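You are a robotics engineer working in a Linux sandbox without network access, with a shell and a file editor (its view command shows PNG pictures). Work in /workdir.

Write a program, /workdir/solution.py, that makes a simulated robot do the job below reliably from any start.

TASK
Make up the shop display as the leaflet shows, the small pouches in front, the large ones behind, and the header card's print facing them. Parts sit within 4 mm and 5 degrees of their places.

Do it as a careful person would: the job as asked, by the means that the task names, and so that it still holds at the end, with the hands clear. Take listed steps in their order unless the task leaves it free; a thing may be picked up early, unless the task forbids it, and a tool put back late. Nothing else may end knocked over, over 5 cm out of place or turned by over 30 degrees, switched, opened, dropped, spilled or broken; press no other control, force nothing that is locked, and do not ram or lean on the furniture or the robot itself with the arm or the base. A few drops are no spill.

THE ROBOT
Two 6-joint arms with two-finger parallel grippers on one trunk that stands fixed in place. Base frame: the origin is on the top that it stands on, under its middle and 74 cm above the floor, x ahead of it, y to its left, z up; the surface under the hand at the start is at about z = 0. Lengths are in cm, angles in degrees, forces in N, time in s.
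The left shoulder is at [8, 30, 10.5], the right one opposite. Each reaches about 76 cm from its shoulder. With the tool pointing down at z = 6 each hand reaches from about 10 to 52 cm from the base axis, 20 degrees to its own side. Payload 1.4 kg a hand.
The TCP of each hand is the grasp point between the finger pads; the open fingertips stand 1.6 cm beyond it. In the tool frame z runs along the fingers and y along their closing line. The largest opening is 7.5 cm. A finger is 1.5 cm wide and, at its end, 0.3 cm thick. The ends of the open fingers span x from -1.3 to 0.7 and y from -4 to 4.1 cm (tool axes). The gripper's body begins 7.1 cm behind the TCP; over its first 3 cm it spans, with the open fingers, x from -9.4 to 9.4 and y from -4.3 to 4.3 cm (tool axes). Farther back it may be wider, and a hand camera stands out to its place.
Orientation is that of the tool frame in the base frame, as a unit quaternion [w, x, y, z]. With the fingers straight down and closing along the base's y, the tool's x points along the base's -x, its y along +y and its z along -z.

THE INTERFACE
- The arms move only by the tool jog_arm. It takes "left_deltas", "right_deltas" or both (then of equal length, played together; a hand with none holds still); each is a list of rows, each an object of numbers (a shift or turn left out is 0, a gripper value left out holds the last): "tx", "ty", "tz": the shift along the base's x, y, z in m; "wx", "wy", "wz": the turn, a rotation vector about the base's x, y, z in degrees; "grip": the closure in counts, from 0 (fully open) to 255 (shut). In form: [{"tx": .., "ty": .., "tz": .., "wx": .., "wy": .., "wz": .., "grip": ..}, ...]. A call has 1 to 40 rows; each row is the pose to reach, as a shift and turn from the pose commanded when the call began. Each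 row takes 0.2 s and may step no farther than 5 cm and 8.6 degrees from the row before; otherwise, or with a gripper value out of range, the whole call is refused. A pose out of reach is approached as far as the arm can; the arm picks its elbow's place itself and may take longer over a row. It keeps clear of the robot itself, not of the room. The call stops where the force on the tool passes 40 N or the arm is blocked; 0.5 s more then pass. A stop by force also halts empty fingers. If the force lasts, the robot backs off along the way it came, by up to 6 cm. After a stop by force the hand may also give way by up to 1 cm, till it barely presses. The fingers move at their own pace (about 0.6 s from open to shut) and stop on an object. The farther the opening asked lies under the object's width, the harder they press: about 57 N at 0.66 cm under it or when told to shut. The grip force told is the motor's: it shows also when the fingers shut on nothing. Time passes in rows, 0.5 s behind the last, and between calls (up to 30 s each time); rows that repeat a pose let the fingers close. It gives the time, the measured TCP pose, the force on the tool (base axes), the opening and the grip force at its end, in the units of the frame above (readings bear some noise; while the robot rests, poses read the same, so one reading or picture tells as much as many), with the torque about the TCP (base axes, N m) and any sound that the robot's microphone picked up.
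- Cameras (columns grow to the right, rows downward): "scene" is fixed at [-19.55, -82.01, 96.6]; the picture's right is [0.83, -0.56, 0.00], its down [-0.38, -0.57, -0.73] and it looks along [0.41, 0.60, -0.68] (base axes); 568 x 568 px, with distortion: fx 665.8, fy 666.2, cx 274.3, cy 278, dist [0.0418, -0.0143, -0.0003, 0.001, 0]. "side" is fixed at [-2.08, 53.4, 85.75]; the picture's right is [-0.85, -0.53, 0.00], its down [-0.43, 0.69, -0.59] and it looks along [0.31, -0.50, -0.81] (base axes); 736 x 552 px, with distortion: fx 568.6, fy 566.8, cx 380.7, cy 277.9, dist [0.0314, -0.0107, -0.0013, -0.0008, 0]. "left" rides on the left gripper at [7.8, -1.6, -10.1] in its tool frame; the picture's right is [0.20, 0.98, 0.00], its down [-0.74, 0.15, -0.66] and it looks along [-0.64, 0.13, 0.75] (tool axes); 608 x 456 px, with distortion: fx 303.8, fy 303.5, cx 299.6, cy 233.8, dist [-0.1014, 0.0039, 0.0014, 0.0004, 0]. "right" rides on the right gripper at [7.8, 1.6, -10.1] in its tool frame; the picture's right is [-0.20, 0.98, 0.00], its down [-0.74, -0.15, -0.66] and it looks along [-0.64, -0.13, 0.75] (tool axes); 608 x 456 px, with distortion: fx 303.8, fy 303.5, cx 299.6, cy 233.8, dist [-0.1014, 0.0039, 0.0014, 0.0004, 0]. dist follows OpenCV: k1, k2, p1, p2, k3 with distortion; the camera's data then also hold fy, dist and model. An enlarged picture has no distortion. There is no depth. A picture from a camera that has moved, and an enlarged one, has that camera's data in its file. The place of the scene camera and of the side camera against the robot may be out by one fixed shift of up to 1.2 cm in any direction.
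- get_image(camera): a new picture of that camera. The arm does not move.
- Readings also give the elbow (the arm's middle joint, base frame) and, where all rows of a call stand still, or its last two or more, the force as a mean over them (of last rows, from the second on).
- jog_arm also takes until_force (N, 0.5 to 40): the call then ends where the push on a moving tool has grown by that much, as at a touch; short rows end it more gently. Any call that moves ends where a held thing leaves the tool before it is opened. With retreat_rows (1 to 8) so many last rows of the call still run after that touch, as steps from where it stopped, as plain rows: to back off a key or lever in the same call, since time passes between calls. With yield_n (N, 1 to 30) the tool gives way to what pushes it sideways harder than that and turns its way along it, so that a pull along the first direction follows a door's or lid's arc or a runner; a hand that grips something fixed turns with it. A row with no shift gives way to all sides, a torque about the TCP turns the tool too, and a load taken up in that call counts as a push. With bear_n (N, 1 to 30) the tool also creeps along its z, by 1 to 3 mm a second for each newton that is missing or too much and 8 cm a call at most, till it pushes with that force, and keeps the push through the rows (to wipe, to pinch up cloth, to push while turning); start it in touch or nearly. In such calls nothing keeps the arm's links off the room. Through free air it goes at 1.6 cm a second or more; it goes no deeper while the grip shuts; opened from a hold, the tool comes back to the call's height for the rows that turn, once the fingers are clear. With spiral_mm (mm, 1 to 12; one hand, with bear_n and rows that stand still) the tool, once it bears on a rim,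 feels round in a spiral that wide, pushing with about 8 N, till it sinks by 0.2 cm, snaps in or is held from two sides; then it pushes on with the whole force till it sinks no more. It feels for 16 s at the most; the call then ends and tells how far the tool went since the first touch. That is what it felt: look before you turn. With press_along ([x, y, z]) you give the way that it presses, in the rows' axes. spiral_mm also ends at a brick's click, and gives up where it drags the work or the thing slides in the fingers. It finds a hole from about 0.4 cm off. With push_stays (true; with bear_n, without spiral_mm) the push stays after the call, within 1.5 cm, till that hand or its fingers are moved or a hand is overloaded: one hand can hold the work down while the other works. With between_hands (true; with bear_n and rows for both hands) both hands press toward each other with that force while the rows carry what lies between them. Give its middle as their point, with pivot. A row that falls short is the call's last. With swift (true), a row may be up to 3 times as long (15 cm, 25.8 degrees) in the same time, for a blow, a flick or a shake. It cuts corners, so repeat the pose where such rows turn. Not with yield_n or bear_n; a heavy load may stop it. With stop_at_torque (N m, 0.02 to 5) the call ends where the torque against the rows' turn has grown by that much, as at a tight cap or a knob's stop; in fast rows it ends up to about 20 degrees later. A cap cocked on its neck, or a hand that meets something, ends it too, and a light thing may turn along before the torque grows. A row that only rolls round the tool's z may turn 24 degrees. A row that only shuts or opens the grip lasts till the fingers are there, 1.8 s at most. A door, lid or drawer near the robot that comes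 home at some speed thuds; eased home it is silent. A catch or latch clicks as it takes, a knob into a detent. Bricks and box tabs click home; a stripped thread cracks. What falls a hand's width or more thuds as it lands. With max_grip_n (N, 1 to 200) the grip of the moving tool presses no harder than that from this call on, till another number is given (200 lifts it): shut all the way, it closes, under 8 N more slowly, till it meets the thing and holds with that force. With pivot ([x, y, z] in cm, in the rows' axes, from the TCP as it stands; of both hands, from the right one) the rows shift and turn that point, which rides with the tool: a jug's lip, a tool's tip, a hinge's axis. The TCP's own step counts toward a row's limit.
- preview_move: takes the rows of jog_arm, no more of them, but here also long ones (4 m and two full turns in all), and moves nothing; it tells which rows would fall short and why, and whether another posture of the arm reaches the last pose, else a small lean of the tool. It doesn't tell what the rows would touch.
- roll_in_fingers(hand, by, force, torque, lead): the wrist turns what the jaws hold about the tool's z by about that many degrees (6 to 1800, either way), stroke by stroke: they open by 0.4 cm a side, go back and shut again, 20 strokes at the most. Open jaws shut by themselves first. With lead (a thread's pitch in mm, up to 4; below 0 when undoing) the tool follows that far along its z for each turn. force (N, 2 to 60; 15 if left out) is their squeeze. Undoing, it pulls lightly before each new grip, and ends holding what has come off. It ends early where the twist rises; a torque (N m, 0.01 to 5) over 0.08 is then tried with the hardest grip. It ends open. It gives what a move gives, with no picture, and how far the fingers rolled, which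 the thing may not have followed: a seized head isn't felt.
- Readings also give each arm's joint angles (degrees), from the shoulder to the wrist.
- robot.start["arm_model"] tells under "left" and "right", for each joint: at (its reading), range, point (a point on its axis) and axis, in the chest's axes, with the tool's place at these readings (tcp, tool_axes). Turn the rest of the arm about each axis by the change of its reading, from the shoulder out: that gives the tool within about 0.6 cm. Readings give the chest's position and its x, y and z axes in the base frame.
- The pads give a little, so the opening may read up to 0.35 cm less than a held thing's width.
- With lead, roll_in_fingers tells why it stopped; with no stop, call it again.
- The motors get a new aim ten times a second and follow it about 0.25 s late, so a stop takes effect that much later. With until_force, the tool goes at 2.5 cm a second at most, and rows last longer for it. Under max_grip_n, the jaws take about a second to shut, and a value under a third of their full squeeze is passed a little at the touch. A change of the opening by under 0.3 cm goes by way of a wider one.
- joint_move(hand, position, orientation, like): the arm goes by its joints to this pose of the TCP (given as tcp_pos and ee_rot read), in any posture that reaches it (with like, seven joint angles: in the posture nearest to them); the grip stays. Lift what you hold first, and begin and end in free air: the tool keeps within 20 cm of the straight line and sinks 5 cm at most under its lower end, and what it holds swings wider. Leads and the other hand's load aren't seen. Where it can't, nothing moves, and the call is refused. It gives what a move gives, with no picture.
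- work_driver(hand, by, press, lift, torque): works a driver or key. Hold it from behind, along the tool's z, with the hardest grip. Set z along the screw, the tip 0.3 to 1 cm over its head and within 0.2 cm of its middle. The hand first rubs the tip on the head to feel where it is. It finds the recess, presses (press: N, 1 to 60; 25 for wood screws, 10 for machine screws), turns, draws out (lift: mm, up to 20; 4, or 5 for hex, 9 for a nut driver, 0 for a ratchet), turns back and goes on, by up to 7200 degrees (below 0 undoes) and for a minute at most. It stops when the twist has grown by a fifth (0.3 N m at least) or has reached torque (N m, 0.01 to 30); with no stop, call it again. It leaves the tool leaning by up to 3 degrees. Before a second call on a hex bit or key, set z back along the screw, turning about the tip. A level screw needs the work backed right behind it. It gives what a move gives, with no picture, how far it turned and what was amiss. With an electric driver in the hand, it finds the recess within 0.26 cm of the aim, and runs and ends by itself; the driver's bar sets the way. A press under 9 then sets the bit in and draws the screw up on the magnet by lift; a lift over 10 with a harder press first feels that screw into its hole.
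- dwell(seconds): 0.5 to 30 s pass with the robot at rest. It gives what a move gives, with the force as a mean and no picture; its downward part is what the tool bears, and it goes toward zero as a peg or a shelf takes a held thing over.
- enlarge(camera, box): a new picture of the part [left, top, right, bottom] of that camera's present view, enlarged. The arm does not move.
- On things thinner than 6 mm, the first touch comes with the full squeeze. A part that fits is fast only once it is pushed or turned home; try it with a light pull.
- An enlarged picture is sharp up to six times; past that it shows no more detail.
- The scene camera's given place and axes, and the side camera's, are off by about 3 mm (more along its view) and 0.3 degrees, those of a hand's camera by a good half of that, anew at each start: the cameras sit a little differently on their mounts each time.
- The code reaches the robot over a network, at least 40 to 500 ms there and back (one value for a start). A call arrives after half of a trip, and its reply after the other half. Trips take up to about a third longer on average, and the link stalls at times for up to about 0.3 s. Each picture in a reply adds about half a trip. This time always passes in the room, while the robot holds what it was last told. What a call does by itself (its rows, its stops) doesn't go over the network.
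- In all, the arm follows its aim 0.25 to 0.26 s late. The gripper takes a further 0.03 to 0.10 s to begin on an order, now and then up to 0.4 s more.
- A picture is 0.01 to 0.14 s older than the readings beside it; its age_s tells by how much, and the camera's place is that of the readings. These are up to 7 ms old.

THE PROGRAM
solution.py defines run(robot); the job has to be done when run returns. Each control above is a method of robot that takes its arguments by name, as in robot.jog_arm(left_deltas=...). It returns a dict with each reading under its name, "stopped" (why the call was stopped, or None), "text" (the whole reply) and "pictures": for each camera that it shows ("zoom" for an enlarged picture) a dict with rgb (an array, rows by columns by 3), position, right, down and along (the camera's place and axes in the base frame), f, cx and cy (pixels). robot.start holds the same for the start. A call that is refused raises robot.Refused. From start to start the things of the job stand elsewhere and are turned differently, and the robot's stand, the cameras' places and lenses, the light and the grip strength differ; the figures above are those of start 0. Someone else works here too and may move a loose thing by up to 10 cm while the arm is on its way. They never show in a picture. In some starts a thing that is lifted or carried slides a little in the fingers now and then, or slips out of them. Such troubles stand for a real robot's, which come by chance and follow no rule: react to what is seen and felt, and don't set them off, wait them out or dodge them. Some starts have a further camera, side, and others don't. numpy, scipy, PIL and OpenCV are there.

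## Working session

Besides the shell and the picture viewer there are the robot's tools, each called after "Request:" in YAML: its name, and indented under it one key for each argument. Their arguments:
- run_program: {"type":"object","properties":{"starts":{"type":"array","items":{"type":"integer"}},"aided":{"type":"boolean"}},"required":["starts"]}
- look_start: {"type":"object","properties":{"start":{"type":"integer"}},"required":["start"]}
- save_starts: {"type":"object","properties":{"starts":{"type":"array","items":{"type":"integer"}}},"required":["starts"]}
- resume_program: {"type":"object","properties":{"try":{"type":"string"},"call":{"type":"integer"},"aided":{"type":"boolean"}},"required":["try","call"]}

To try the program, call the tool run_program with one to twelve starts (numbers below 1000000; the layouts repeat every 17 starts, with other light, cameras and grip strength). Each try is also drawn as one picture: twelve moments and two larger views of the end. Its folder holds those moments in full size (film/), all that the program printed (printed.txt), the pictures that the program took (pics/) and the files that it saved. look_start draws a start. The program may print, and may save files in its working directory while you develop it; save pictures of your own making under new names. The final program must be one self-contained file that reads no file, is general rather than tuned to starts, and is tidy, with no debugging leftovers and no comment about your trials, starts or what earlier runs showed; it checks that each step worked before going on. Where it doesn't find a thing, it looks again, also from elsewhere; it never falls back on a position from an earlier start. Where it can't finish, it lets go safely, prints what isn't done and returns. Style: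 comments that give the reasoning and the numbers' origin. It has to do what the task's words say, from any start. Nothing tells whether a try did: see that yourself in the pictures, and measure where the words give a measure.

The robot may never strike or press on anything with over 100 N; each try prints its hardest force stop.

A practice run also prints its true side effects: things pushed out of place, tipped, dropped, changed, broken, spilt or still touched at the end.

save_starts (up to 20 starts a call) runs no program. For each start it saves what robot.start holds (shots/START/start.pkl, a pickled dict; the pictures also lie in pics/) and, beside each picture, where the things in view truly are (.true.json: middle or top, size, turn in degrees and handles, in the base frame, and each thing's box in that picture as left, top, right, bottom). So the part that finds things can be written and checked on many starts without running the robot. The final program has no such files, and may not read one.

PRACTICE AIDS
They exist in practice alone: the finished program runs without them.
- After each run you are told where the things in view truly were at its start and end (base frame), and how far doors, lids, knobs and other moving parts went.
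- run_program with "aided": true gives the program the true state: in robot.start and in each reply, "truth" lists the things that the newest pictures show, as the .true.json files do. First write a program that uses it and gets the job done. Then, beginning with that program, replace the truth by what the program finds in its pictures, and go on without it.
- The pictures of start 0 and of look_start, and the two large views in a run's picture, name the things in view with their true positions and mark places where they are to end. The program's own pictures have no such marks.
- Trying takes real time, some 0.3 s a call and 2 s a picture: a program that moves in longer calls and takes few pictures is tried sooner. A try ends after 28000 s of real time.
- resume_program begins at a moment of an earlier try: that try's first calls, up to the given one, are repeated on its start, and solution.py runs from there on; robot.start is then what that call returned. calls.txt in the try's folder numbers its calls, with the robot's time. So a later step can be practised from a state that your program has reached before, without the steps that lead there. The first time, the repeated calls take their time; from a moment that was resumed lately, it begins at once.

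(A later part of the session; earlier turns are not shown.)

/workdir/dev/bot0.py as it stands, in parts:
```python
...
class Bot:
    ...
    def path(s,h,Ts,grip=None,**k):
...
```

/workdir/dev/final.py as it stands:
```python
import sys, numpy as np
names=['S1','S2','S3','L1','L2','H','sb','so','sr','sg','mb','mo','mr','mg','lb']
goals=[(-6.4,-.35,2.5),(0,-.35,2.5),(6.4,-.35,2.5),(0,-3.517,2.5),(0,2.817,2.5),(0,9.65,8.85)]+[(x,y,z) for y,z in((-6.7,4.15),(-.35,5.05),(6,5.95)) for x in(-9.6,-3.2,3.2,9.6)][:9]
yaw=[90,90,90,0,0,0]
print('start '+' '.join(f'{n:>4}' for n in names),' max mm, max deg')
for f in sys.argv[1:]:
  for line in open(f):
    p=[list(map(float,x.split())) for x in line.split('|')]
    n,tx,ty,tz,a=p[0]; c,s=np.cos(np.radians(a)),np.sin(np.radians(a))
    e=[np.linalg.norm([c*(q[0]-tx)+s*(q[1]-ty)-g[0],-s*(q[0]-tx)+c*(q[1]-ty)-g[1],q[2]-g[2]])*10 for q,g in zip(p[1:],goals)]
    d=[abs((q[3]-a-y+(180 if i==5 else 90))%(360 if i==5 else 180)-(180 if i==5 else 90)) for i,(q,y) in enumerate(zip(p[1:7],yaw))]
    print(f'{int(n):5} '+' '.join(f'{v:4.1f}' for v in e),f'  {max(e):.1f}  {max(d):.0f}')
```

Request:
run_program:
  starts: [313,324,325,326,327,328,330,333,347,350,364,381]
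  aided: false

```text
start 313: the program ran to its end; ended at 1221 s after 899 calls; force stops 0; side effects: none; picture: runs/034_start313/film.png
truly, at the start (base frame, cm): display tray middle [36.0, 20.6, 2.2], turned -47.0 degrees; short divider middle [55.2, 50.2, 2.7], turned -142.0 degrees; short divider middle [57.4, 47.4, 2.7], turned -142.0 degrees; short divider middle [59.6, 44.5, 2.7], turned -142.0 degrees; long divider middle [61.8, 41.7, 2.7], turned -142.0 degrees; long divider middle [64.0, 38.8, 2.7], turned -142.0 degrees; header card middle [66.4, 35.7, 9.1], turned -142.0 degrees; small blue pouch middle [3.9, 11.9, 3.6], turned -103.0 degrees; small orange pouch middle [17.9, 0.3, 3.6], turned -130.0 degrees; small red pouch middle [21.1, 13.2, 3.6], turned -148.0 degrees; small green pouch middle [13.7, 7.8, 3.6], turned -94.0 degrees; medium blue pouch middle [11.8, -5.8, 4.5], turned -103.0 degrees; medium orange pouch middle [26.4, 8.4, 4.5], turned -126.0 degrees; medium red pouch middle [15.3, -12.3, 4.5], turned -142.0 degrees; medium green pouch middle [30.2, 0.4, 4.5], turned -115.0 degrees; large blue pouch middle [24.0, -3.1, 5.4], turned -136.0 degrees
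truly, at the end (base frame, cm): display tray middle [36.0, 20.7, 2.2], turned -47.0 degrees; short divider middle [31.4, 25.2, 2.5], turned -137.0 degrees; short divider middle [35.7, 20.5, 2.5], turned -137.0 degrees; short divider middle [40.0, 15.8, 2.5], turned -138.0 degrees; long divider middle [33.3, 18.3, 2.5], turned 133.0 degrees; long divider middle [38.0, 22.7, 2.5], turned 133.0 degrees; header card middle [43.1, 27.2, 8.9], turned -47.0 degrees; small blue pouch middle [24.6, 23.2, 4.2], turned -105.0 degrees; small orange pouch middle [28.8, 18.6, 4.2], turned 167.0 degrees; small red pouch middle [33.2, 13.9, 4.2], turned -105.0 degrees; small green pouch middle [37.5, 9.2, 4.2], turned -81.0 degrees; medium blue pouch middle [29.2, 27.6, 5.1], turned -31.0 degrees; medium orange pouch middle [33.7, 22.8, 5.1], turned -54.0 degrees; medium red pouch middle [37.9, 18.1, 5.1], turned -25.0 degrees; medium green pouch middle [42.2, 13.3, 5.1], turned -117.0 degrees; large blue pouch middle [33.9, 31.9, 6.0], turned -123.0 degrees
something has been moved; trying again
something has been moved; trying again
The display is made up.

start 324: the program ran to its end; ended at 1303 s after 835 calls; force stops 0; side effects: none; picture: runs/034_start324/film.png
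truly, at the start (base frame, cm): display tray middle [30.4, 11.6, 2.2], turned 92.0 degrees; short divider middle [19.3, 39.7, 2.7], turned -88.0 degrees; short divider middle [22.9, 39.8, 2.7], turned -88.0 degrees; short divider middle [26.5, 40.0, 2.7], turned -88.0 degrees; long divider middle [30.1, 40.1, 2.7], turned -88.0 degrees; long divider middle [33.7, 40.2, 2.7], turned -88.0 degrees; header card middle [37.7, 40.3, 9.1], turned -88.0 degrees; small blue pouch middle [22.2, -24.4, 3.6], turned -96.0 degrees; small orange pouch middle [32.7, -16.4, 3.6], turned -79.0 degrees; small red pouch middle [21.3, -8.2, 3.6], turned -129.0 degrees; small green pouch middle [25.2, -16.8, 3.6], turned -53.0 degrees; medium blue pouch middle [32.0, -27.1, 4.5], turned -91.0 degrees; medium orange pouch middle [32.5, -7.1, 4.5], turned -61.0 degrees; medium red pouch middle [38.7, -23.6, 4.5], turned -69.0 degrees; medium green pouch middle [40.6, -6.6, 4.5], turned -69.0 degrees; large blue pouch middle [40.3, -15.6, 5.4], turned -84.0 degrees
truly, at the end (base frame, cm): display tray middle [30.4, 11.6, 2.2], turned 92.0 degrees; short divider middle [30.9, 5.3, 2.5], turned -178.0 degrees; short divider middle [30.7, 11.6, 2.5], turned -177.0 degrees; short divider middle [30.5, 18.1, 2.5], turned 2.0 degrees; long divider middle [33.9, 11.8, 2.5], turned 92.0 degrees; long divider middle [27.5, 11.5, 2.5], turned 92.0 degrees; header card middle [20.7, 11.0, 8.9], turned 92.0 degrees; small blue pouch middle [37.4, 2.3, 4.2], turned -124.0 degrees; small orange pouch middle [37.3, 8.8, 4.2], turned -33.0 degrees; small red pouch middle [36.9, 15.0, 4.2], turned -112.0 degrees; small green pouch middle [36.7, 21.4, 4.2], turned 83.0 degrees; medium blue pouch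 middle [31.0, 2.2, 5.1], turned -179.0 degrees; medium orange pouch middle [30.8, 8.3, 5.1], turned -104.0 degrees; medium red pouch middle [30.6, 14.8, 5.1], turned -22.0 degrees; medium green pouch middle [30.3, 21.3, 5.1], turned 24.0 degrees; large blue pouch middle [24.9, 1.9, 6.0], turned -52.0 degrees
The display is made up.

start 325: the program ran to its end; ended at 1466 s after 969 calls; force stops 0; side effects: none; picture: runs/034_start325/film.png
truly, at the start (base frame, cm): display tray middle [31.9, 12.6, 2.2], turned -96.0 degrees; short divider middle [27.2, 42.2, 2.7], turned -73.0 degrees; short divider middle [30.6, 43.2, 2.7], turned -73.0 degrees; short divider middle [34.1, 44.3, 2.7], turned -73.0 degrees; long divider middle [37.5, 45.4, 2.7], turned -73.0 degrees; long divider middle [40.9, 46.5, 2.7], turned -73.0 degrees; header card middle [44.7, 47.7, 9.1], turned -73.0 degrees; small blue pouch middle [13.3, -18.9, 3.6], turned -78.0 degrees; small orange pouch middle [31.8, -20.7, 3.6], turned -51.0 degrees; small red pouch middle [15.9, 0.8, 3.6], turned -103.0 degrees; small green pouch middle [24.5, -14.9, 3.6], turned -79.0 degrees; medium blue pouch middle [32.3, -28.7, 4.5], turned -91.0 degrees; medium orange pouch middle [31.8, -7.3, 4.5], turned -59.0 degrees; medium red pouch middle [39.5, -27.0, 4.5], turned -74.0 degrees; medium green pouch middle [39.1, -5.7, 4.5], turned -90.0 degrees; large blue pouch middle [41.0, -17.2, 5.4], turned -90.0 degrees
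truly, at the end (base frame, cm): display tray middle [31.9, 12.6, 2.2], turned -96.0 degrees; short divider middle [32.1, 19.0, 2.5], turned 174.0 degrees; short divider middle [31.5, 12.6, 2.5], turned 174.0 degrees; short divider middle [30.9, 6.3, 2.5], turned -6.0 degrees; long divider middle [28.3, 12.9, 2.5], turned 84.0 degrees; long divider middle [34.7, 12.3, 2.5], turned -96.0 degrees; header card middle [41.5, 11.5, 8.9], turned -96.0 degrees; small blue pouch middle [26.2, 22.8, 4.2], turned -114.0 degrees; small orange pouch middle [25.5, 16.5, 4.2], turned 5.0 degrees; small red pouch middle [24.9, 10.0, 4.2], turned -124.0 degrees; small green pouch middle [24.2, 3.8, 4.2], turned 65.0 degrees; medium blue pouch middle [32.5, 22.1, 5.1], turned 82.0 degrees; medium orange pouch middle [31.8, 15.7, 5.1], turned -95.0 degrees; medium red pouch middle [31.2, 9.4, 5.1], turned -20.0 degrees; medium green pouch middle [30.5, 3.1, 5.1], turned 69.0 degrees; large blue pouch middle [38.9, 21.5, 6.0], turned -20.0 degrees
something has been moved; trying again
something has been moved; trying again
the fingers missed the small orange pouch; trying again
The display is made up.

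start 326: the program ran to its end; ended at 1557 s after 901 calls; force stops 0; side effects: none; picture: runs/034_start326/film.png
truly, at the start (base frame, cm): display tray middle [31.7, 10.0, 2.2], turned -175.0 degrees; short divider middle [19.2, 43.5, 2.7], turned -93.0 degrees; short divider middle [22.8, 43.3, 2.7], turned -93.0 degrees; short divider middle [26.4, 43.1, 2.7], turned -93.0 degrees; long divider middle [30.0, 42.9, 2.7], turned -93.0 degrees; long divider middle [33.6, 42.7, 2.7], turned -93.0 degrees; header card middle [37.6, 42.5, 9.1], turned -93.0 degrees; small blue pouch middle [21.6, -24.3, 3.6], turned -80.0 degrees; small orange pouch middle [31.9, -15.0, 3.6], turned -95.0 degrees; small red pouch middle [15.6, -6.3, 3.6], turned -134.0 degrees; small green pouch middle [24.0, -8.0, 3.6], turned -100.0 degrees; medium blue pouch middle [31.9, -23.8, 4.5], turned -74.0 degrees; medium orange pouch middle [32.6, -6.6, 4.5], turned -68.0 degrees; medium red pouch middle [47.9, -28.0, 4.5], turned -29.0 degrees; medium green pouch middle [39.2, -8.3, 4.5], turned -88.0 degrees; large blue pouch middle [39.2, -15.5, 5.4], turned 128.0 degrees
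truly, at the end (base frame, cm): display tray middle [31.7, 10.1, 2.2], turned -175.0 degrees; short divider middle [38.1, 11.0, 2.5], turned 95.0 degrees; short divider middle [31.7, 10.4, 2.5], turned 95.0 degrees; short divider middle [25.3, 9.8, 2.5], turned 95.0 degrees; long divider middle [31.4, 13.6, 2.5], turned -175.0 degrees; long divider middle [31.9, 7.3, 2.5], turned -175.0 degrees; header card middle [32.5, 0.4, 8.9], turned -175.0 degrees; small blue pouch middle [40.7, 17.6, 4.2], turned -15.0 degrees; small orange pouch middle [34.3, 17.0, 4.2], turned -121.0 degrees; small red pouch middle [28.0, 16.5, 4.2], turned -161.0 degrees; small green pouch middle [21.6, 15.9, 4.2], turned 25.0 degrees; medium blue pouch middle [41.4, 11.4, 5.1], turned -24.0 degrees; medium orange pouch middle [35.0, 10.8, 5.1], turned -32.0 degrees; medium red pouch middle [28.5, 10.2, 5.1], turned 21.0 degrees; medium green pouch middle [22.1, 9.6, 5.1], turned -173.0 degrees; large blue pouch middle [41.9, 5.0, 6.0], turned 178.0 degrees
something has been moved; trying again
something has been moved; trying again
The display is made up.

start 327: the program ran to its end; ended at 1484 s after 938 calls; force stops 0; side effects: none; picture: runs/034_start327/film.png
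truly, at the start (base frame, cm): display tray middle [28.6, 23.7, 2.2], turned 179.0 degrees; short divider middle [15.6, 58.4, 2.7], turned -115.0 degrees; short divider middle [18.8, 56.9, 2.7], turned -115.0 degrees; short divider middle [22.1, 55.4, 2.7], turned -115.0 degrees; long divider middle [25.4, 53.9, 2.7], turned -115.0 degrees; long divider middle [28.6, 52.4, 2.7], turned -115.0 degrees; header card middle [32.2, 50.8, 9.1], turned -115.0 degrees; small blue pouch middle [14.3, -14.0, 3.6], turned -56.0 degrees; small orange pouch middle [31.4, -7.7, 3.6], turned -80.0 degrees; small red pouch middle [16.4, 8.5, 3.6], turned -123.0 degrees; small green pouch middle [17.4, -3.6, 3.6], turned -106.0 degrees; medium blue pouch middle [31.4, -15.1, 4.5], turned -99.0 degrees; medium orange pouch middle [31.6, 0.9, 4.5], turned 81.0 degrees; medium red pouch middle [48.0, -15.1, 4.5], turned -62.0 degrees; medium green pouch middle [31.7, 7.6, 4.5], turned -85.0 degrees; large blue pouch middle [40.7, -6.1, 5.4], turned -85.0 degrees
truly, at the end (base frame, cm): display tray middle [28.6, 23.7, 2.2], turned 179.0 degrees; short divider middle [35.0, 23.9, 2.5], turned -93.0 degrees; short divider middle [28.5, 24.0, 2.5], turned -93.0 degrees; short divider middle [22.2, 24.1, 2.5], turned -93.0 degrees; long divider middle [28.7, 27.2, 2.5], turned 179.0 degrees; long divider middle [28.4, 20.8, 2.5], turned 179.0 degrees; header card middle [28.3, 14.1, 8.9], turned 179.0 degrees; small blue pouch middle [38.4, 30.2, 4.2], turned -11.0 degrees; small orange pouch middle [32.0, 30.3, 4.2], turned 70.0 degrees; small red pouch middle [25.5, 30.6, 4.2], turned -139.0 degrees; small green pouch middle [19.1, 30.6, 4.2], turned 58.0 degrees; medium blue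 pouch middle [38.1, 23.6, 5.1], turned -101.0 degrees; medium orange pouch middle [31.7, 24.0, 5.1], turned 110.0 degrees; medium red pouch middle [25.5, 24.0, 5.1], turned -78.0 degrees; medium green pouch middle [19.1, 24.3, 5.1], turned -55.0 degrees; large blue pouch middle [37.9, 17.6, 6.0], turned 64.0 degrees
something has been moved; trying again
The display is made up.

start 328: the program ran to its end; ended at 1178 s after 920 calls; force stops 0; side effects: none; picture: runs/034_start328/film.png
truly, at the start (base frame, cm): display tray middle [33.9, 7.4, 2.2], turned -87.0 degrees; short divider middle [18.0, 37.1, 2.7], turned -74.0 degrees; short divider middle [21.4, 38.1, 2.7], turned -74.0 degrees; short divider middle [24.9, 39.2, 2.7], turned -74.0 degrees; long divider middle [28.4, 40.2, 2.7], turned -74.0 degrees; long divider middle [31.8, 41.2, 2.7], turned -74.0 degrees; header card middle [35.6, 42.3, 9.0], turned -74.0 degrees; small blue pouch middle [24.4, -30.3, 3.6], turned -97.0 degrees; small orange pouch middle [32.1, -22.4, 3.6], turned -81.0 degrees; small red pouch middle [11.1, -3.0, 3.6], turned -140.0 degrees; small green pouch middle [23.7, -11.0, 3.6], turned -90.0 degrees; medium blue pouch middle [32.6, -31.9, 4.5], turned -72.0 degrees; medium orange pouch middle [31.7, -13.7, 4.5], turned -77.0 degrees; medium red pouch middle [43.6, -30.9, 4.5], turned -111.0 degrees; medium green pouch middle [41.2, -11.6, 4.5], turned -61.0 degrees; large blue pouch middle [38.7, -22.2, 5.4], turned -87.0 degrees
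truly, at the end (base frame, cm): display tray middle [33.9, 7.4, 2.2], turned -87.0 degrees; short divider middle [33.2, 13.7, 2.5], turned -179.0 degrees; short divider middle [33.6, 7.4, 2.5], turned 3.0 degrees; short divider middle [33.9, 1.0, 2.5], turned 3.0 degrees; long divider middle [30.3, 7.2, 2.5], turned -87.0 degrees; long divider middle [36.8, 7.5, 2.5], turned 93.0 degrees; header card middle [43.6, 7.8, 8.9], turned -87.0 degrees; small blue pouch middle [26.8, 16.7, 4.2], turned -169.0 degrees; small orange pouch middle [27.0, 10.3, 4.2], turned -33.0 degrees; small red pouch middle [27.3, 3.8, 4.2], turned -122.0 degrees; small green pouch middle [27.8, -2.6, 4.2], turned -163.0 degrees; medium blue pouch middle [33.0, 17.1, 5.1], turned -10.0 degrees; medium orange pouch middle [33.4, 10.7, 5.1], turned -15.0 degrees; medium red pouch middle [33.7, 4.3, 5.1], turned -48.0 degrees; medium green pouch middle [34.1, -2.2, 5.1], turned 2.0 degrees; large blue pouch middle [39.5, 17.4, 6.0], turned 5.0 degrees
The display is made up.

start 330: the program ran to its end; ended at 1097 s after 830 calls; force stops 0; side effects: none; picture: runs/034_start330/film.png
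truly, at the start (base frame, cm): display tray middle [36.0, 20.6, 2.2], turned -47.0 degrees; short divider middle [55.2, 50.2, 2.7], turned -142.0 degrees; short divider middle [57.4, 47.4, 2.7], turned -142.0 degrees; short divider middle [59.6, 44.5, 2.7], turned -142.0 degrees; long divider middle [61.8, 41.7, 2.7], turned -142.0 degrees; long divider middle [64.0, 38.8, 2.7], turned -142.0 degrees; header card middle [66.4, 35.7, 9.1], turned -142.0 degrees; small blue pouch middle [3.9, 11.9, 3.6], turned -103.0 degrees; small orange pouch middle [17.9, 0.3, 3.6], turned -130.0 degrees; small red pouch middle [21.1, 13.2, 3.6], turned -148.0 degrees; small green pouch middle [13.7, 7.8, 3.6], turned -94.0 degrees; medium blue pouch middle [11.8, -5.8, 4.5], turned -103.0 degrees; medium orange pouch middle [26.4, 8.4, 4.5], turned -126.0 degrees; medium red pouch middle [15.3, -12.3, 4.5], turned -142.0 degrees; medium green pouch middle [30.2, 0.4, 4.5], turned -115.0 degrees; large blue pouch middle [24.0, -3.1, 5.4], turned -136.0 degrees
truly, at the end (base frame, cm): display tray middle [35.9, 20.6, 2.2], turned -47.0 degrees; short divider middle [31.3, 25.2, 2.5], turned -137.0 degrees; short divider middle [35.6, 20.5, 2.5], turned -137.0 degrees; short divider middle [40.0, 15.8, 2.5], turned -137.0 degrees; long divider middle [33.3, 18.3, 2.5], turned 133.0 degrees; long divider middle [38.0, 22.6, 2.5], turned 133.0 degrees; header card middle [43.1, 27.1, 8.9], turned -47.0 degrees; small blue pouch middle [24.6, 23.2, 4.2], turned -46.0 degrees; small orange pouch middle [28.9, 18.4, 4.2], turned 167.0 degrees; small red pouch middle [33.1, 13.8, 4.2], turned 165.0 degrees; small green pouch middle [37.5, 9.0, 4.2], turned -81.0 degrees; medium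 blue pouch middle [29.2, 27.5, 5.1], turned 59.0 degrees; medium orange pouch middle [33.6, 22.8, 5.1], turned -54.0 degrees; medium red pouch middle [37.9, 18.2, 5.1], turned -25.0 degrees; medium green pouch middle [42.2, 13.4, 5.1], turned -117.0 degrees; large blue pouch middle [33.9, 31.6, 6.0], turned -124.0 degrees
something has been moved; trying again
The display is made up.

start 333: the program ran to its end; ended at 1199 s after 863 calls; force stops 0; side effects: none; picture: runs/034_start333/film.png
truly, at the start (base frame, cm): display tray middle [29.5, 5.8, 2.2], turned -163.0 degrees; short divider middle [15.6, 39.3, 2.7], turned -82.0 degrees; short divider middle [19.2, 39.8, 2.7], turned -82.0 degrees; short divider middle [22.7, 40.3, 2.7], turned -82.0 degrees; long divider middle [26.3, 40.8, 2.7], turned -82.0 degrees; long divider middle [29.9, 41.4, 2.7], turned -82.0 degrees; header card middle [33.8, 41.9, 9.1], turned -82.0 degrees; small blue pouch middle [12.0, -17.5, 3.6], turned -83.0 degrees; small orange pouch middle [28.4, -22.9, 3.6], turned -83.0 degrees; small red pouch middle [8.8, -5.9, 3.6], turned -149.0 degrees; small green pouch middle [18.8, -12.4, 3.6], turned -85.0 degrees; medium blue pouch middle [26.8, -30.7, 4.5], turned -81.0 degrees; medium orange pouch middle [27.0, -14.4, 4.5], turned -63.0 degrees; medium red pouch middle [33.9, -32.5, 4.5], turned -78.0 degrees; medium green pouch middle [35.4, -14.2, 4.5], turned 100.0 degrees; large blue pouch middle [34.9, -22.4, 5.4], turned -79.0 degrees
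truly, at the end (base frame, cm): display tray middle [29.4, 5.8, 2.2], turned -163.0 degrees; short divider middle [35.4, 8.0, 2.5], turned -73.0 degrees; short divider middle [29.3, 6.2, 2.5], turned 107.0 degrees; short divider middle [23.2, 4.3, 2.5], turned -73.0 degrees; long divider middle [28.4, 9.2, 2.5], turned -163.0 degrees; long divider middle [30.3, 3.1, 2.5], turned 17.0 degrees; header card middle [32.2, -3.4, 8.9], turned -163.0 degrees; small blue pouch middle [36.6, 15.0, 4.2], turned -51.0 degrees; small orange pouch middle [30.6, 13.2, 4.2], turned -6.0 degrees; small red pouch middle [24.5, 11.4, 4.2], turned -103.0 degrees; small green pouch middle [18.4, 9.4, 4.2], turned -173.0 degrees; medium blue pouch middle [38.4, 9.0, 5.1], turned 41.0 degrees; medium orange pouch middle [32.5, 7.1, 5.1], turned -16.0 degrees; medium red pouch middle [26.4, 5.1, 5.1], turned -31.0 degrees; medium green pouch middle [20.2, 3.5, 5.1], turned 147.0 degrees; large blue pouch middle [40.4, 3.0, 6.0], turned -17.0 degrees
something has been moved; trying again
something has been moved; trying again
something has been moved; trying again
The display is made up.

start 347: the program ran to its end; ended at 1976 s after 1059 calls; force stops 0; side effects: none; picture: runs/034_start347/film.png
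truly, at the start (base frame, cm): display tray middle [36.0, 20.6, 2.2], turned -47.0 degrees; short divider middle [55.2, 50.2, 2.7], turned -142.0 degrees; short divider middle [57.4, 47.4, 2.7], turned -142.0 degrees; short divider middle [59.6, 44.5, 2.7], turned -142.0 degrees; long divider middle [61.8, 41.7, 2.7], turned -142.0 degrees; long divider middle [64.0, 38.8, 2.7], turned -142.0 degrees; header card middle [66.4, 35.7, 9.1], turned -142.0 degrees; small blue pouch middle [3.9, 11.9, 3.6], turned -103.0 degrees; small orange pouch middle [17.9, 0.3, 3.6], turned -130.0 degrees; small red pouch middle [21.1, 13.2, 3.6], turned -148.0 degrees; small green pouch middle [13.7, 7.8, 3.6], turned -94.0 degrees; medium blue pouch middle [11.8, -5.8, 4.5], turned -103.0 degrees; medium orange pouch middle [26.4, 8.4, 4.5], turned -126.0 degrees; medium red pouch middle [15.3, -12.3, 4.5], turned -142.0 degrees; medium green pouch middle [30.2, 0.4, 4.5], turned -115.0 degrees; large blue pouch middle [24.0, -3.1, 5.4], turned -136.0 degrees
truly, at the end (base frame, cm): display tray middle [35.9, 20.6, 2.2], turned -47.0 degrees; short divider middle [31.4, 25.1, 2.5], turned -137.0 degrees; short divider middle [35.7, 20.4, 2.5], turned -137.0 degrees; short divider middle [40.0, 15.7, 2.5], turned -137.0 degrees; long divider middle [33.3, 18.2, 2.5], turned 133.0 degrees; long divider middle [38.0, 22.5, 2.5], turned 133.0 degrees; header card middle [42.9, 27.3, 8.9], turned -47.0 degrees; small blue pouch middle [24.5, 23.2, 4.2], turned -105.0 degrees; small orange pouch middle [28.8, 18.4, 4.2], turned 152.0 degrees; small red pouch middle [33.2, 13.7, 4.2], turned 165.0 degrees; small green pouch middle [37.4, 9.0, 4.2], turned -81.0 degrees; medium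 blue pouch middle [29.2, 27.5, 5.1], turned 0.0 degrees; medium orange pouch middle [33.6, 22.7, 5.1], turned -53.0 degrees; medium red pouch middle [37.9, 18.1, 5.1], turned -129.0 degrees; medium green pouch middle [42.1, 13.4, 5.1], turned -102.0 degrees; large blue pouch middle [33.8, 31.8, 6.0], turned -138.0 degrees
something has been moved; trying again
something has been moved; trying again
something has been moved; trying again
something has been moved; trying again
something has been moved; trying again
something has been moved; trying again
something has been moved; trying again
something has been moved; trying again
The display is made up.

start 350: the program ran to its end; ended at 1384 s after 872 calls; force stops 0; side effects: none; picture: runs/034_start350/film.png
truly, at the start (base frame, cm): display tray middle [29.5, 5.8, 2.2], turned -163.0 degrees; short divider middle [15.6, 39.3, 2.7], turned -82.0 degrees; short divider middle [19.2, 39.8, 2.7], turned -82.0 degrees; short divider middle [22.7, 40.3, 2.7], turned -82.0 degrees; long divider middle [26.3, 40.8, 2.7], turned -82.0 degrees; long divider middle [29.9, 41.4, 2.7], turned -82.0 degrees; header card middle [33.8, 41.9, 9.1], turned -82.0 degrees; small blue pouch middle [12.0, -17.5, 3.6], turned -83.0 degrees; small orange pouch middle [28.4, -22.9, 3.6], turned -83.0 degrees; small red pouch middle [8.8, -5.9, 3.6], turned -149.0 degrees; small green pouch middle [18.8, -12.4, 3.6], turned -85.0 degrees; medium blue pouch middle [26.8, -30.7, 4.5], turned -81.0 degrees; medium orange pouch middle [27.0, -14.4, 4.5], turned -63.0 degrees; medium red pouch middle [33.9, -32.5, 4.5], turned -78.0 degrees; medium green pouch middle [35.4, -14.2, 4.5], turned 100.0 degrees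; large blue pouch middle [34.9, -22.4, 5.4], turned -79.0 degrees
truly, at the end (base frame, cm): display tray middle [29.4, 5.8, 2.2], turned -163.0 degrees; short divider middle [35.4, 8.1, 2.5], turned 107.0 degrees; short divider middle [29.3, 6.1, 2.5], turned 107.0 degrees; short divider middle [23.2, 4.3, 2.5], turned -73.0 degrees; long divider middle [28.4, 9.2, 2.5], turned -163.0 degrees; long divider middle [30.2, 3.1, 2.5], turned 17.0 degrees; header card middle [32.2, -3.4, 8.9], turned -163.0 degrees; small blue pouch middle [36.7, 15.1, 4.2], turned -51.0 degrees; small orange pouch middle [30.5, 13.2, 4.2], turned -29.0 degrees; small red pouch middle [24.4, 11.3, 4.2], turned 77.0 degrees; small green pouch middle [18.4, 9.4, 4.2], turned -174.0 degrees; medium blue pouch middle [38.6, 9.0, 5.1], turned 41.0 degrees; medium orange pouch middle [32.3, 7.1, 5.1], turned 0.0 degrees; medium red pouch middle [26.3, 5.3, 5.1], turned -31.0 degrees; medium green pouch middle [20.3, 3.3, 5.1], turned 147.0 degrees; large blue pouch middle [40.4, 2.9, 6.0], turned -17.0 degrees
something has been moved; trying again
something has been moved; trying again
something has been moved; trying again
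The display is made up.

start 364: the program ran to its end; ended at 1225 s after 851 calls; force stops 0; side effects: none; picture: runs/034_start364/film.png
truly, at the start (base frame, cm): display tray middle [36.0, 20.6, 2.2], turned -47.0 degrees; short divider middle [55.2, 50.2, 2.7], turned -142.0 degrees; short divider middle [57.4, 47.4, 2.7], turned -142.0 degrees; short divider middle [59.6, 44.5, 2.7], turned -142.0 degrees; long divider middle [61.8, 41.7, 2.7], turned -142.0 degrees; long divider middle [64.0, 38.8, 2.7], turned -142.0 degrees; header card middle [66.4, 35.7, 9.1], turned -142.0 degrees; small blue pouch middle [3.9, 11.9, 3.6], turned -103.0 degrees; small orange pouch middle [17.9, 0.3, 3.6], turned -130.0 degrees; small red pouch middle [21.1, 13.2, 3.6], turned -148.0 degrees; small green pouch middle [13.7, 7.8, 3.6], turned -94.0 degrees; medium blue pouch middle [11.8, -5.8, 4.5], turned -103.0 degrees; medium orange pouch middle [26.4, 8.4, 4.5], turned -126.0 degrees; medium red pouch middle [15.3, -12.3, 4.5], turned -142.0 degrees; medium green pouch middle [30.2, 0.4, 4.5], turned -115.0 degrees; large blue pouch middle [24.0, -3.1, 5.4], turned -136.0 degrees
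truly, at the end (base frame, cm): display tray middle [36.0, 20.7, 2.2], turned -47.0 degrees; short divider middle [31.4, 25.1, 2.5], turned -138.0 degrees; short divider middle [35.7, 20.4, 2.5], turned -137.0 degrees; short divider middle [40.0, 15.8, 2.5], turned -138.0 degrees; long divider middle [33.3, 18.3, 2.5], turned 133.0 degrees; long divider middle [38.1, 22.6, 2.5], turned 133.0 degrees; header card middle [43.1, 27.1, 8.9], turned -47.0 degrees; small blue pouch middle [24.5, 23.1, 4.2], turned -105.0 degrees; small orange pouch middle [28.8, 18.5, 4.2], turned 167.0 degrees; small red pouch middle [33.1, 13.9, 4.2], turned 166.0 degrees; small green pouch middle [37.5, 9.1, 4.2], turned -81.0 degrees; medium blue pouch middle [29.2, 27.5, 5.1], turned -45.0 degrees; medium orange pouch middle [33.6, 22.8, 5.1], turned -55.0 degrees; medium red pouch middle [37.9, 18.1, 5.1], turned -25.0 degrees; medium green pouch middle [42.2, 13.3, 5.1], turned -102.0 degrees; large blue pouch middle [33.9, 31.8, 6.0], turned -139.0 degrees
The display is made up.

start 381: the program ran to its end; ended at 1620 s after 855 calls; force stops 0; side effects: none; picture: runs/034_start381/film.png
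truly, at the start (base frame, cm): display tray middle [36.0, 20.6, 2.2], turned -47.0 degrees; short divider middle [55.2, 50.2, 2.7], turned -142.0 degrees; short divider middle [57.4, 47.4, 2.7], turned -142.0 degrees; short divider middle [59.6, 44.5, 2.7], turned -142.0 degrees; long divider middle [61.8, 41.7, 2.7], turned -142.0 degrees; long divider middle [64.0, 38.8, 2.7], turned -142.0 degrees; header card middle [66.4, 35.7, 9.1], turned -142.0 degrees; small blue pouch middle [3.9, 11.9, 3.6], turned -103.0 degrees; small orange pouch middle [17.9, 0.3, 3.6], turned -130.0 degrees; small red pouch middle [21.1, 13.2, 3.6], turned -148.0 degrees; small green pouch middle [13.7, 7.8, 3.6], turned -94.0 degrees; medium blue pouch middle [11.8, -5.8, 4.5], turned -103.0 degrees; medium orange pouch middle [26.4, 8.4, 4.5], turned -126.0 degrees; medium red pouch middle [15.3, -12.3, 4.5], turned -142.0 degrees; medium green pouch middle [30.2, 0.4, 4.5], turned -115.0 degrees; large blue pouch middle [24.0, -3.1, 5.4], turned -136.0 degrees
truly, at the end (base frame, cm): display tray middle [36.0, 20.6, 2.2], turned -47.0 degrees; short divider middle [31.4, 25.1, 2.5], turned -137.0 degrees; short divider middle [35.8, 20.4, 2.5], turned -138.0 degrees; short divider middle [40.1, 15.7, 2.5], turned -138.0 degrees; long divider middle [33.4, 18.3, 2.5], turned 133.0 degrees; long divider middle [38.1, 22.6, 2.5], turned 133.0 degrees; header card middle [43.2, 27.1, 8.9], turned -48.0 degrees; small blue pouch middle [24.5, 23.2, 4.2], turned -106.0 degrees; small orange pouch middle [28.9, 18.5, 4.2], turned 167.0 degrees; small red pouch middle [33.2, 13.8, 4.2], turned -125.0 degrees; small green pouch middle [37.5, 9.0, 4.2], turned -81.0 degrees; medium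 blue pouch middle [29.3, 27.5, 5.1], turned -46.0 degrees; medium orange pouch middle [33.6, 22.8, 5.1], turned -54.0 degrees; medium red pouch middle [38.0, 18.1, 5.1], turned -25.0 degrees; medium green pouch middle [42.3, 13.4, 5.1], turned -102.0 degrees; large blue pouch middle [34.0, 31.9, 6.0], turned -139.0 degrees
something has been moved; trying again
something has been moved; trying again
something has been moved; trying again
The display is made up.
```

```bash
cd /workdir && cp solution.py w/solution_034.py
cat > w/final/034.txt <<'EOF'
313 36.0 20.7 2.2 -47 | 31.4 25.2 2.5 -137 | 35.7 20.5 2.5 -137 | 40.0 15.8 2.5 -138 | 33.3 18.3 2.5 133 | 38.0 22.7 2.5 133 | 43.1 27.2 8.9 -47 | 24.6 23.2 4.2 | 28.8 18.6 4.2 | 33.2 13.9 4.2 | 37.5 9.2 4.2 | 29.2 27.6 5.1 | 33.7 22.8 5.1 | 37.9 18.1 5.1 | 42.2 13.3 5.1 | 33.9 31.9 6.0
324 30.4 11.6 2.2 92 | 30.9 5.3 2.5 -178 | 30.7 11.6 2.5 -177 | 30.5 18.1 2.5 2 | 33.9 11.8 2.5 92 | 27.5 11.5 2.5 92 | 20.7 11.0 8.9 92 | 37.4 2.3 4.2 | 37.3 8.8 4.2 | 36.9 15.0 4.2 | 36.7 21.4 4.2 | 31.0 2.2 5.1 | 30.8 8.3 5.1 | 30.6 14.8 5.1 | 30.3 21.3 5.1 | 24.9 1.9 6.0
325 31.9 12.6 2.2 -96 | 32.1 19.0 2.5 174 | 31.5 12.6 2.5 174 | 30.9 6.3 2.5 -6 | 28.3 12.9 2.5 84 | 34.7 12.3 2.5 -96 | 41.5 11.5 8.9 -96 | 26.2 22.8 4.2 | 25.5 16.5 4.2 | 24.9 10.0 4.2 | 24.2 3.8 4.2 | 32.5 22.1 5.1 | 31.8 15.7 5.1 | 31.2 9.4 5.1 | 30.5 3.1 5.1 | 38.9 21.5 6.0
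326 31.7 10.1 2.2 -175 | 38.1 11.0 2.5 95 | 31.7 10.4 2.5 95 | 25.3 9.8 2.5 95 | 31.4 13.6 2.5 -175 | 31.9 7.3 2.5 -175 | 32.5 0.4 8.9 -175 | 40.7 17.6 4.2 | 34.3 17.0 4.2 | 28.0 16.5 4.2 | 21.6 15.9 4.2 | 41.4 11.4 5.1 | 35.0 10.8 5.1 | 28.5 10.2 5.1 | 22.1 9.6 5.1 | 41.9 5.0 6.0
327 28.6 23.7 2.2 179 | 35.0 23.9 2.5 -93 | 28.5 24.0 2.5 -93 | 22.2 24.1 2.5 -93 | 28.7 27.2 2.5 179 | 28.4 20.8 2.5 179 | 28.3 14.1 8.9 179 | 38.4 30.2 4.2 | 32.0 30.3 4.2 | 25.5 30.6 4.2 | 19.1 30.6 4.2 | 38.1 23.6 5.1 | 31.7 24.0 5.1 | 25.5 24.0 5.1 | 19.1 24.3 5.1 | 37.9 17.6 6.0
328 33.9 7.4 2.2 -87 | 33.2 13.7 2.5 -179 | 33.6 7.4 2.5 3 | 33.9 1.0 2.5 3 | 30.3 7.2 2.5 -87 | 36.8 7.5 2.5 93 | 43.6 7.8 8.9 -87 | 26.8 16.7 4.2 | 27.0 10.3 4.2 | 27.3 3.8 4.2 | 27.8 -2.6 4.2 | 33.0 17.1 5.1 | 33.4 10.7 5.1 | 33.7 4.3 5.1 | 34.1 -2.2 5.1 | 39.5 17.4 6.0
330 35.9 20.6 2.2 -47 | 31.3 25.2 2.5 -137 | 35.6 20.5 2.5 -137 | 40.0 15.8 2.5 -137 | 33.3 18.3 2.5 133 | 38.0 22.6 2.5 133 | 43.1 27.1 8.9 -47 | 24.6 23.2 4.2 | 28.9 18.4 4.2 | 33.1 13.8 4.2 | 37.5 9.0 4.2 | 29.2 27.5 5.1 | 33.6 22.8 5.1 | 37.9 18.2 5.1 | 42.2 13.4 5.1 | 33.9 31.6 6.0
333 29.4 5.8 2.2 -163 | 35.4 8.0 2.5 -73 | 29.3 6.2 2.5 107 | 23.2 4.3 2.5 -73 | 28.4 9.2 2.5 -163 | 30.3 3.1 2.5 17 | 32.2 -3.4 8.9 -163 | 36.6 15.0 4.2 | 30.6 13.2 4.2 | 24.5 11.4 4.2 | 18.4 9.4 4.2 | 38.4 9.0 5.1 | 32.5 7.1 5.1 | 26.4 5.1 5.1 | 20.2 3.5 5.1 | 40.4 3.0 6.0
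347 35.9 20.6 2.2 -47 | 31.4 25.1 2.5 -137 | 35.7 20.4 2.5 -137 | 40.0 15.7 2.5 -137 | 33.3 18.2 2.5 133 | 38.0 22.5 2.5 133 | 42.9 27.3 8.9 -47 | 24.5 23.2 4.2 | 28.8 18.4 4.2 | 33.2 13.7 4.2 | 37.4 9.0 4.2 | 29.2 27.5 5.1 | 33.6 22.7 5.1 | 37.9 18.1 5.1 | 42.1 13.4 5.1 | 33.8 31.8 6.0
350 29.4 5.8 2.2 -163 | 35.4 8.1 2.5 107 | 29.3 6.1 2.5 107 | 23.2 4.3 2.5 -73 | 28.4 9.2 2.5 -163 | 30.2 3.1 2.5 17 | 32.2 -3.4 8.9 -163 | 36.7 15.1 4.2 | 30.5 13.2 4.2 | 24.4 11.3 4.2 | 18.4 9.4 4.2 | 38.6 9.0 5.1 | 32.3 7.1 5.1 | 26.3 5.3 5.1 | 20.3 3.3 5.1 | 40.4 2.9 6.0
364 36.0 20.7 2.2 -47 | 31.4 25.1 2.5 -138 | 35.7 20.4 2.5 -137 | 40.0 15.8 2.5 -138 | 33.3 18.3 2.5 133 | 38.1 22.6 2.5 133 | 43.1 27.1 8.9 -47 | 24.5 23.1 4.2 | 28.8 18.5 4.2 | 33.1 13.9 4.2 | 37.5 9.1 4.2 | 29.2 27.5 5.1 | 33.6 22.8 5.1 | 37.9 18.1 5.1 | 42.2 13.3 5.1 | 33.9 31.8 6.0
381 36.0 20.6 2.2 -47 | 31.4 25.1 2.5 -137 | 35.8 20.4 2.5 -138 | 40.1 15.7 2.5 -138 | 33.4 18.3 2.5 133 | 38.1 22.6 2.5 133 | 43.2 27.1 8.9 -48 | 24.5 23.2 4.2 | 28.9 18.5 4.2 | 33.2 13.8 4.2 | 37.5 9.0 4.2 | 29.3 27.5 5.1 | 33.6 22.8 5.1 | 38.0 18.1 5.1 | 42.3 13.4 5.1 | 34.0 31.9 6.0
EOF
python dev/final.py w/final/034.txt | awk '{print $1,$(NF-1),$NF}' | tr '\n' ';'; echo; timeout 400 python dev/measure_end.py 034 | cut -c1-78
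python - <<'EOF'
import glob,os,cv2,numpy as np
t=[]
for d in sorted(glob.glob('/workdir/runs/034_start*')):
    fs=sorted(glob.glob(d+'/pics/*right.png'),key=lambda f:int(os.path.basename(f).split('_')[0]))
    im=cv2.resize(cv2.imread(fs[-1])[0:380,60:540],None,fx=.7,fy=.7,interpolation=cv2.INTER_AREA); cv2.putText(im,d[-3:],(4,18),0,0.6,(0,255,255),2); t.append(im)
cv2.imwrite('/workdir/w/final/a.png',np.vstack([np.hstack(t[i:i+4]) for i in (0,4,8)]))
EOF
```

```text
start max deg;313 1.8 1;324 2.7 1;325 1.6 0;326 2.1 0;327 3.1 2;328 1.6 2;330 2.1 0;333 2.0 0;347 1.6 0;350 1.9 0;364 2.2 1;381 2.5 1;
313 4 views | large o/r/g off mm [1.8 0.5 0.6] lean [0.2 0.2 0.3] fit [0.92 0.
324 4 views | large o/r/g off mm [1.5 1.9 1.2] lean [0.1 0.3 0.1] fit [0.83 0.
325 4 views | large o/r/g off mm [0.9 0.9 0.5] lean [0.3 0.2 0.3] fit [0.93 0.
326 4 views | large o/r/g off mm [0.9 0.9 0.6] lean [0.2 0.2 0.3] fit [0.95 0.
327 4 views | large o/r/g off mm [1.2 0.1 0.9] lean [0.2 0.  0.3] fit [0.86 0.
328 4 views | large o/r/g off mm [0.8 1.2 0.3] lean [0.1 0.1 0.2] fit [0.88 0.
330 4 views | large o/r/g off mm [1.7 0.5 0.3] lean [0.3 0.  0.2] fit [0.92 0.
333 4 views | large o/r/g off mm [0.7 1.6 1.2] lean [0.2 0.  0. ] fit [0.93 0.
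347 4 views | large o/r/g off mm [1.6 1.4 0.6] lean [0.2 0.3 0. ] fit [0.86 0.
350 4 views | large o/r/g off mm [0.8 0.9 0.6] lean [0.2 0.1 0.3] fit [0.8  0.
364 4 views | large o/r/g off mm [1.  1.2 1. ] lean [0.4 0.2 0.2] fit [0.92 0.
381 4 views | large o/r/g off mm [1.4 0.3 0.8] lean [0.3 0.1 0.2] fit [0.82 0.
method error median 1.0 95% 1.5 ; worst unreported 1.9
```

View /workdir/w/final/a.png

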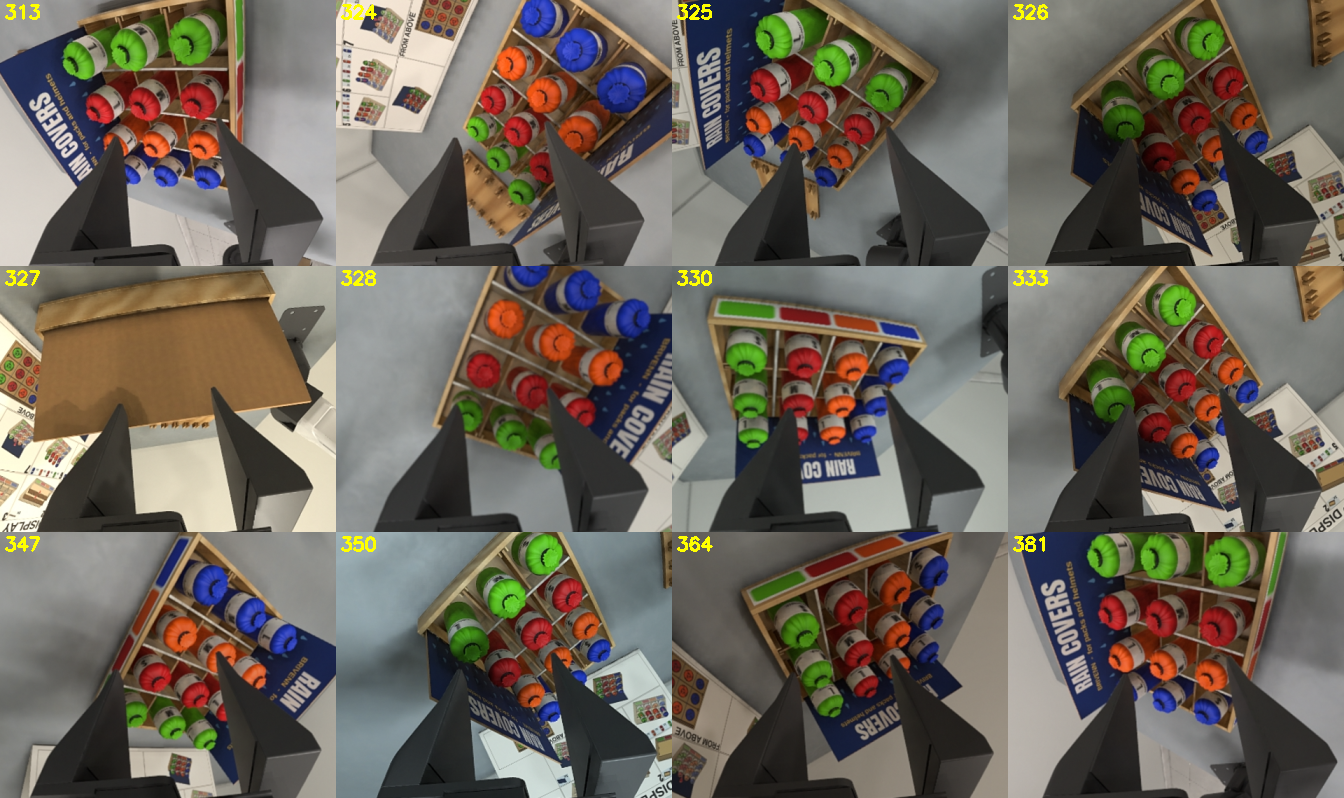

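```bash
cd /workdir; python - <<'EOF'
import glob,os,cv2,numpy as np
def seq(d): return sorted((int(os.path.basename(f).split('_')[0]),os.path.basename(f)[:-4].split('_')[1],f) for f in glob.glob(d+'/pics/*.png'))
for s in (313,325,347,381):
    q=seq(f'runs/034_start{s}')
    # a survey starts with both hands' pictures, then the fixed ones, then enlargements
    k=[x[1] for x in q]
    print(s,'surveys at calls',[q[i][0] for i in range(len(q)-5) if k[i:i+5]==['left','right','scene','side','zoom']],'of',q[-1][0])
EOF
sed -n 1,3p runs/034_start325/calls.txt | cut -c1-200
```

```text
313 surveys at calls [700, 831, 933] of 942
325 surveys at calls [201, 287, 505, 936, 1003] of 1012
347 surveys at calls [473, 495, 547, 653, 672, 694, 782, 997, 1098] of 1106
381 surveys at calls [426, 445, 492, 799, 895] of 904
1 0.2 s get_image
2 0.5 s get_image
3 8.0 s jog_arm
```

```bash
cd /workdir && python - <<'EOF'
import glob,os,cv2,numpy as np
def seq(d): return sorted((int(os.path.basename(f).split('_')[0]),os.path.basename(f)[:-4].split('_')[1],f) for f in glob.glob(d+'/pics/*.png'))
def tile(f,t): 
    im=cv2.resize(cv2.imread(f),(330,248),interpolation=cv2.INTER_AREA); cv2.putText(im,t,(4,16),0,0.5,(0,255,255),1); return im
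rows=[]
for s,kind,calls in ((313,'side',(360,440,470,520)),(325,'right',(490,498,506,530)),(347,'side',(460,480,655,700))):
    q=[x for x in seq(f'runs/034_start{s}') if x[1]==kind]
    pick=[min(q,key=lambda x:abs(x[0]-c)) for c in calls]
    rows.append(np.hstack([tile(x[2],f'{s} {kind} {x[0]}') for x in pick]))
cv2.imwrite('w/final/c.png',np.vstack(rows))
EOF
```

```text
(no output)
```

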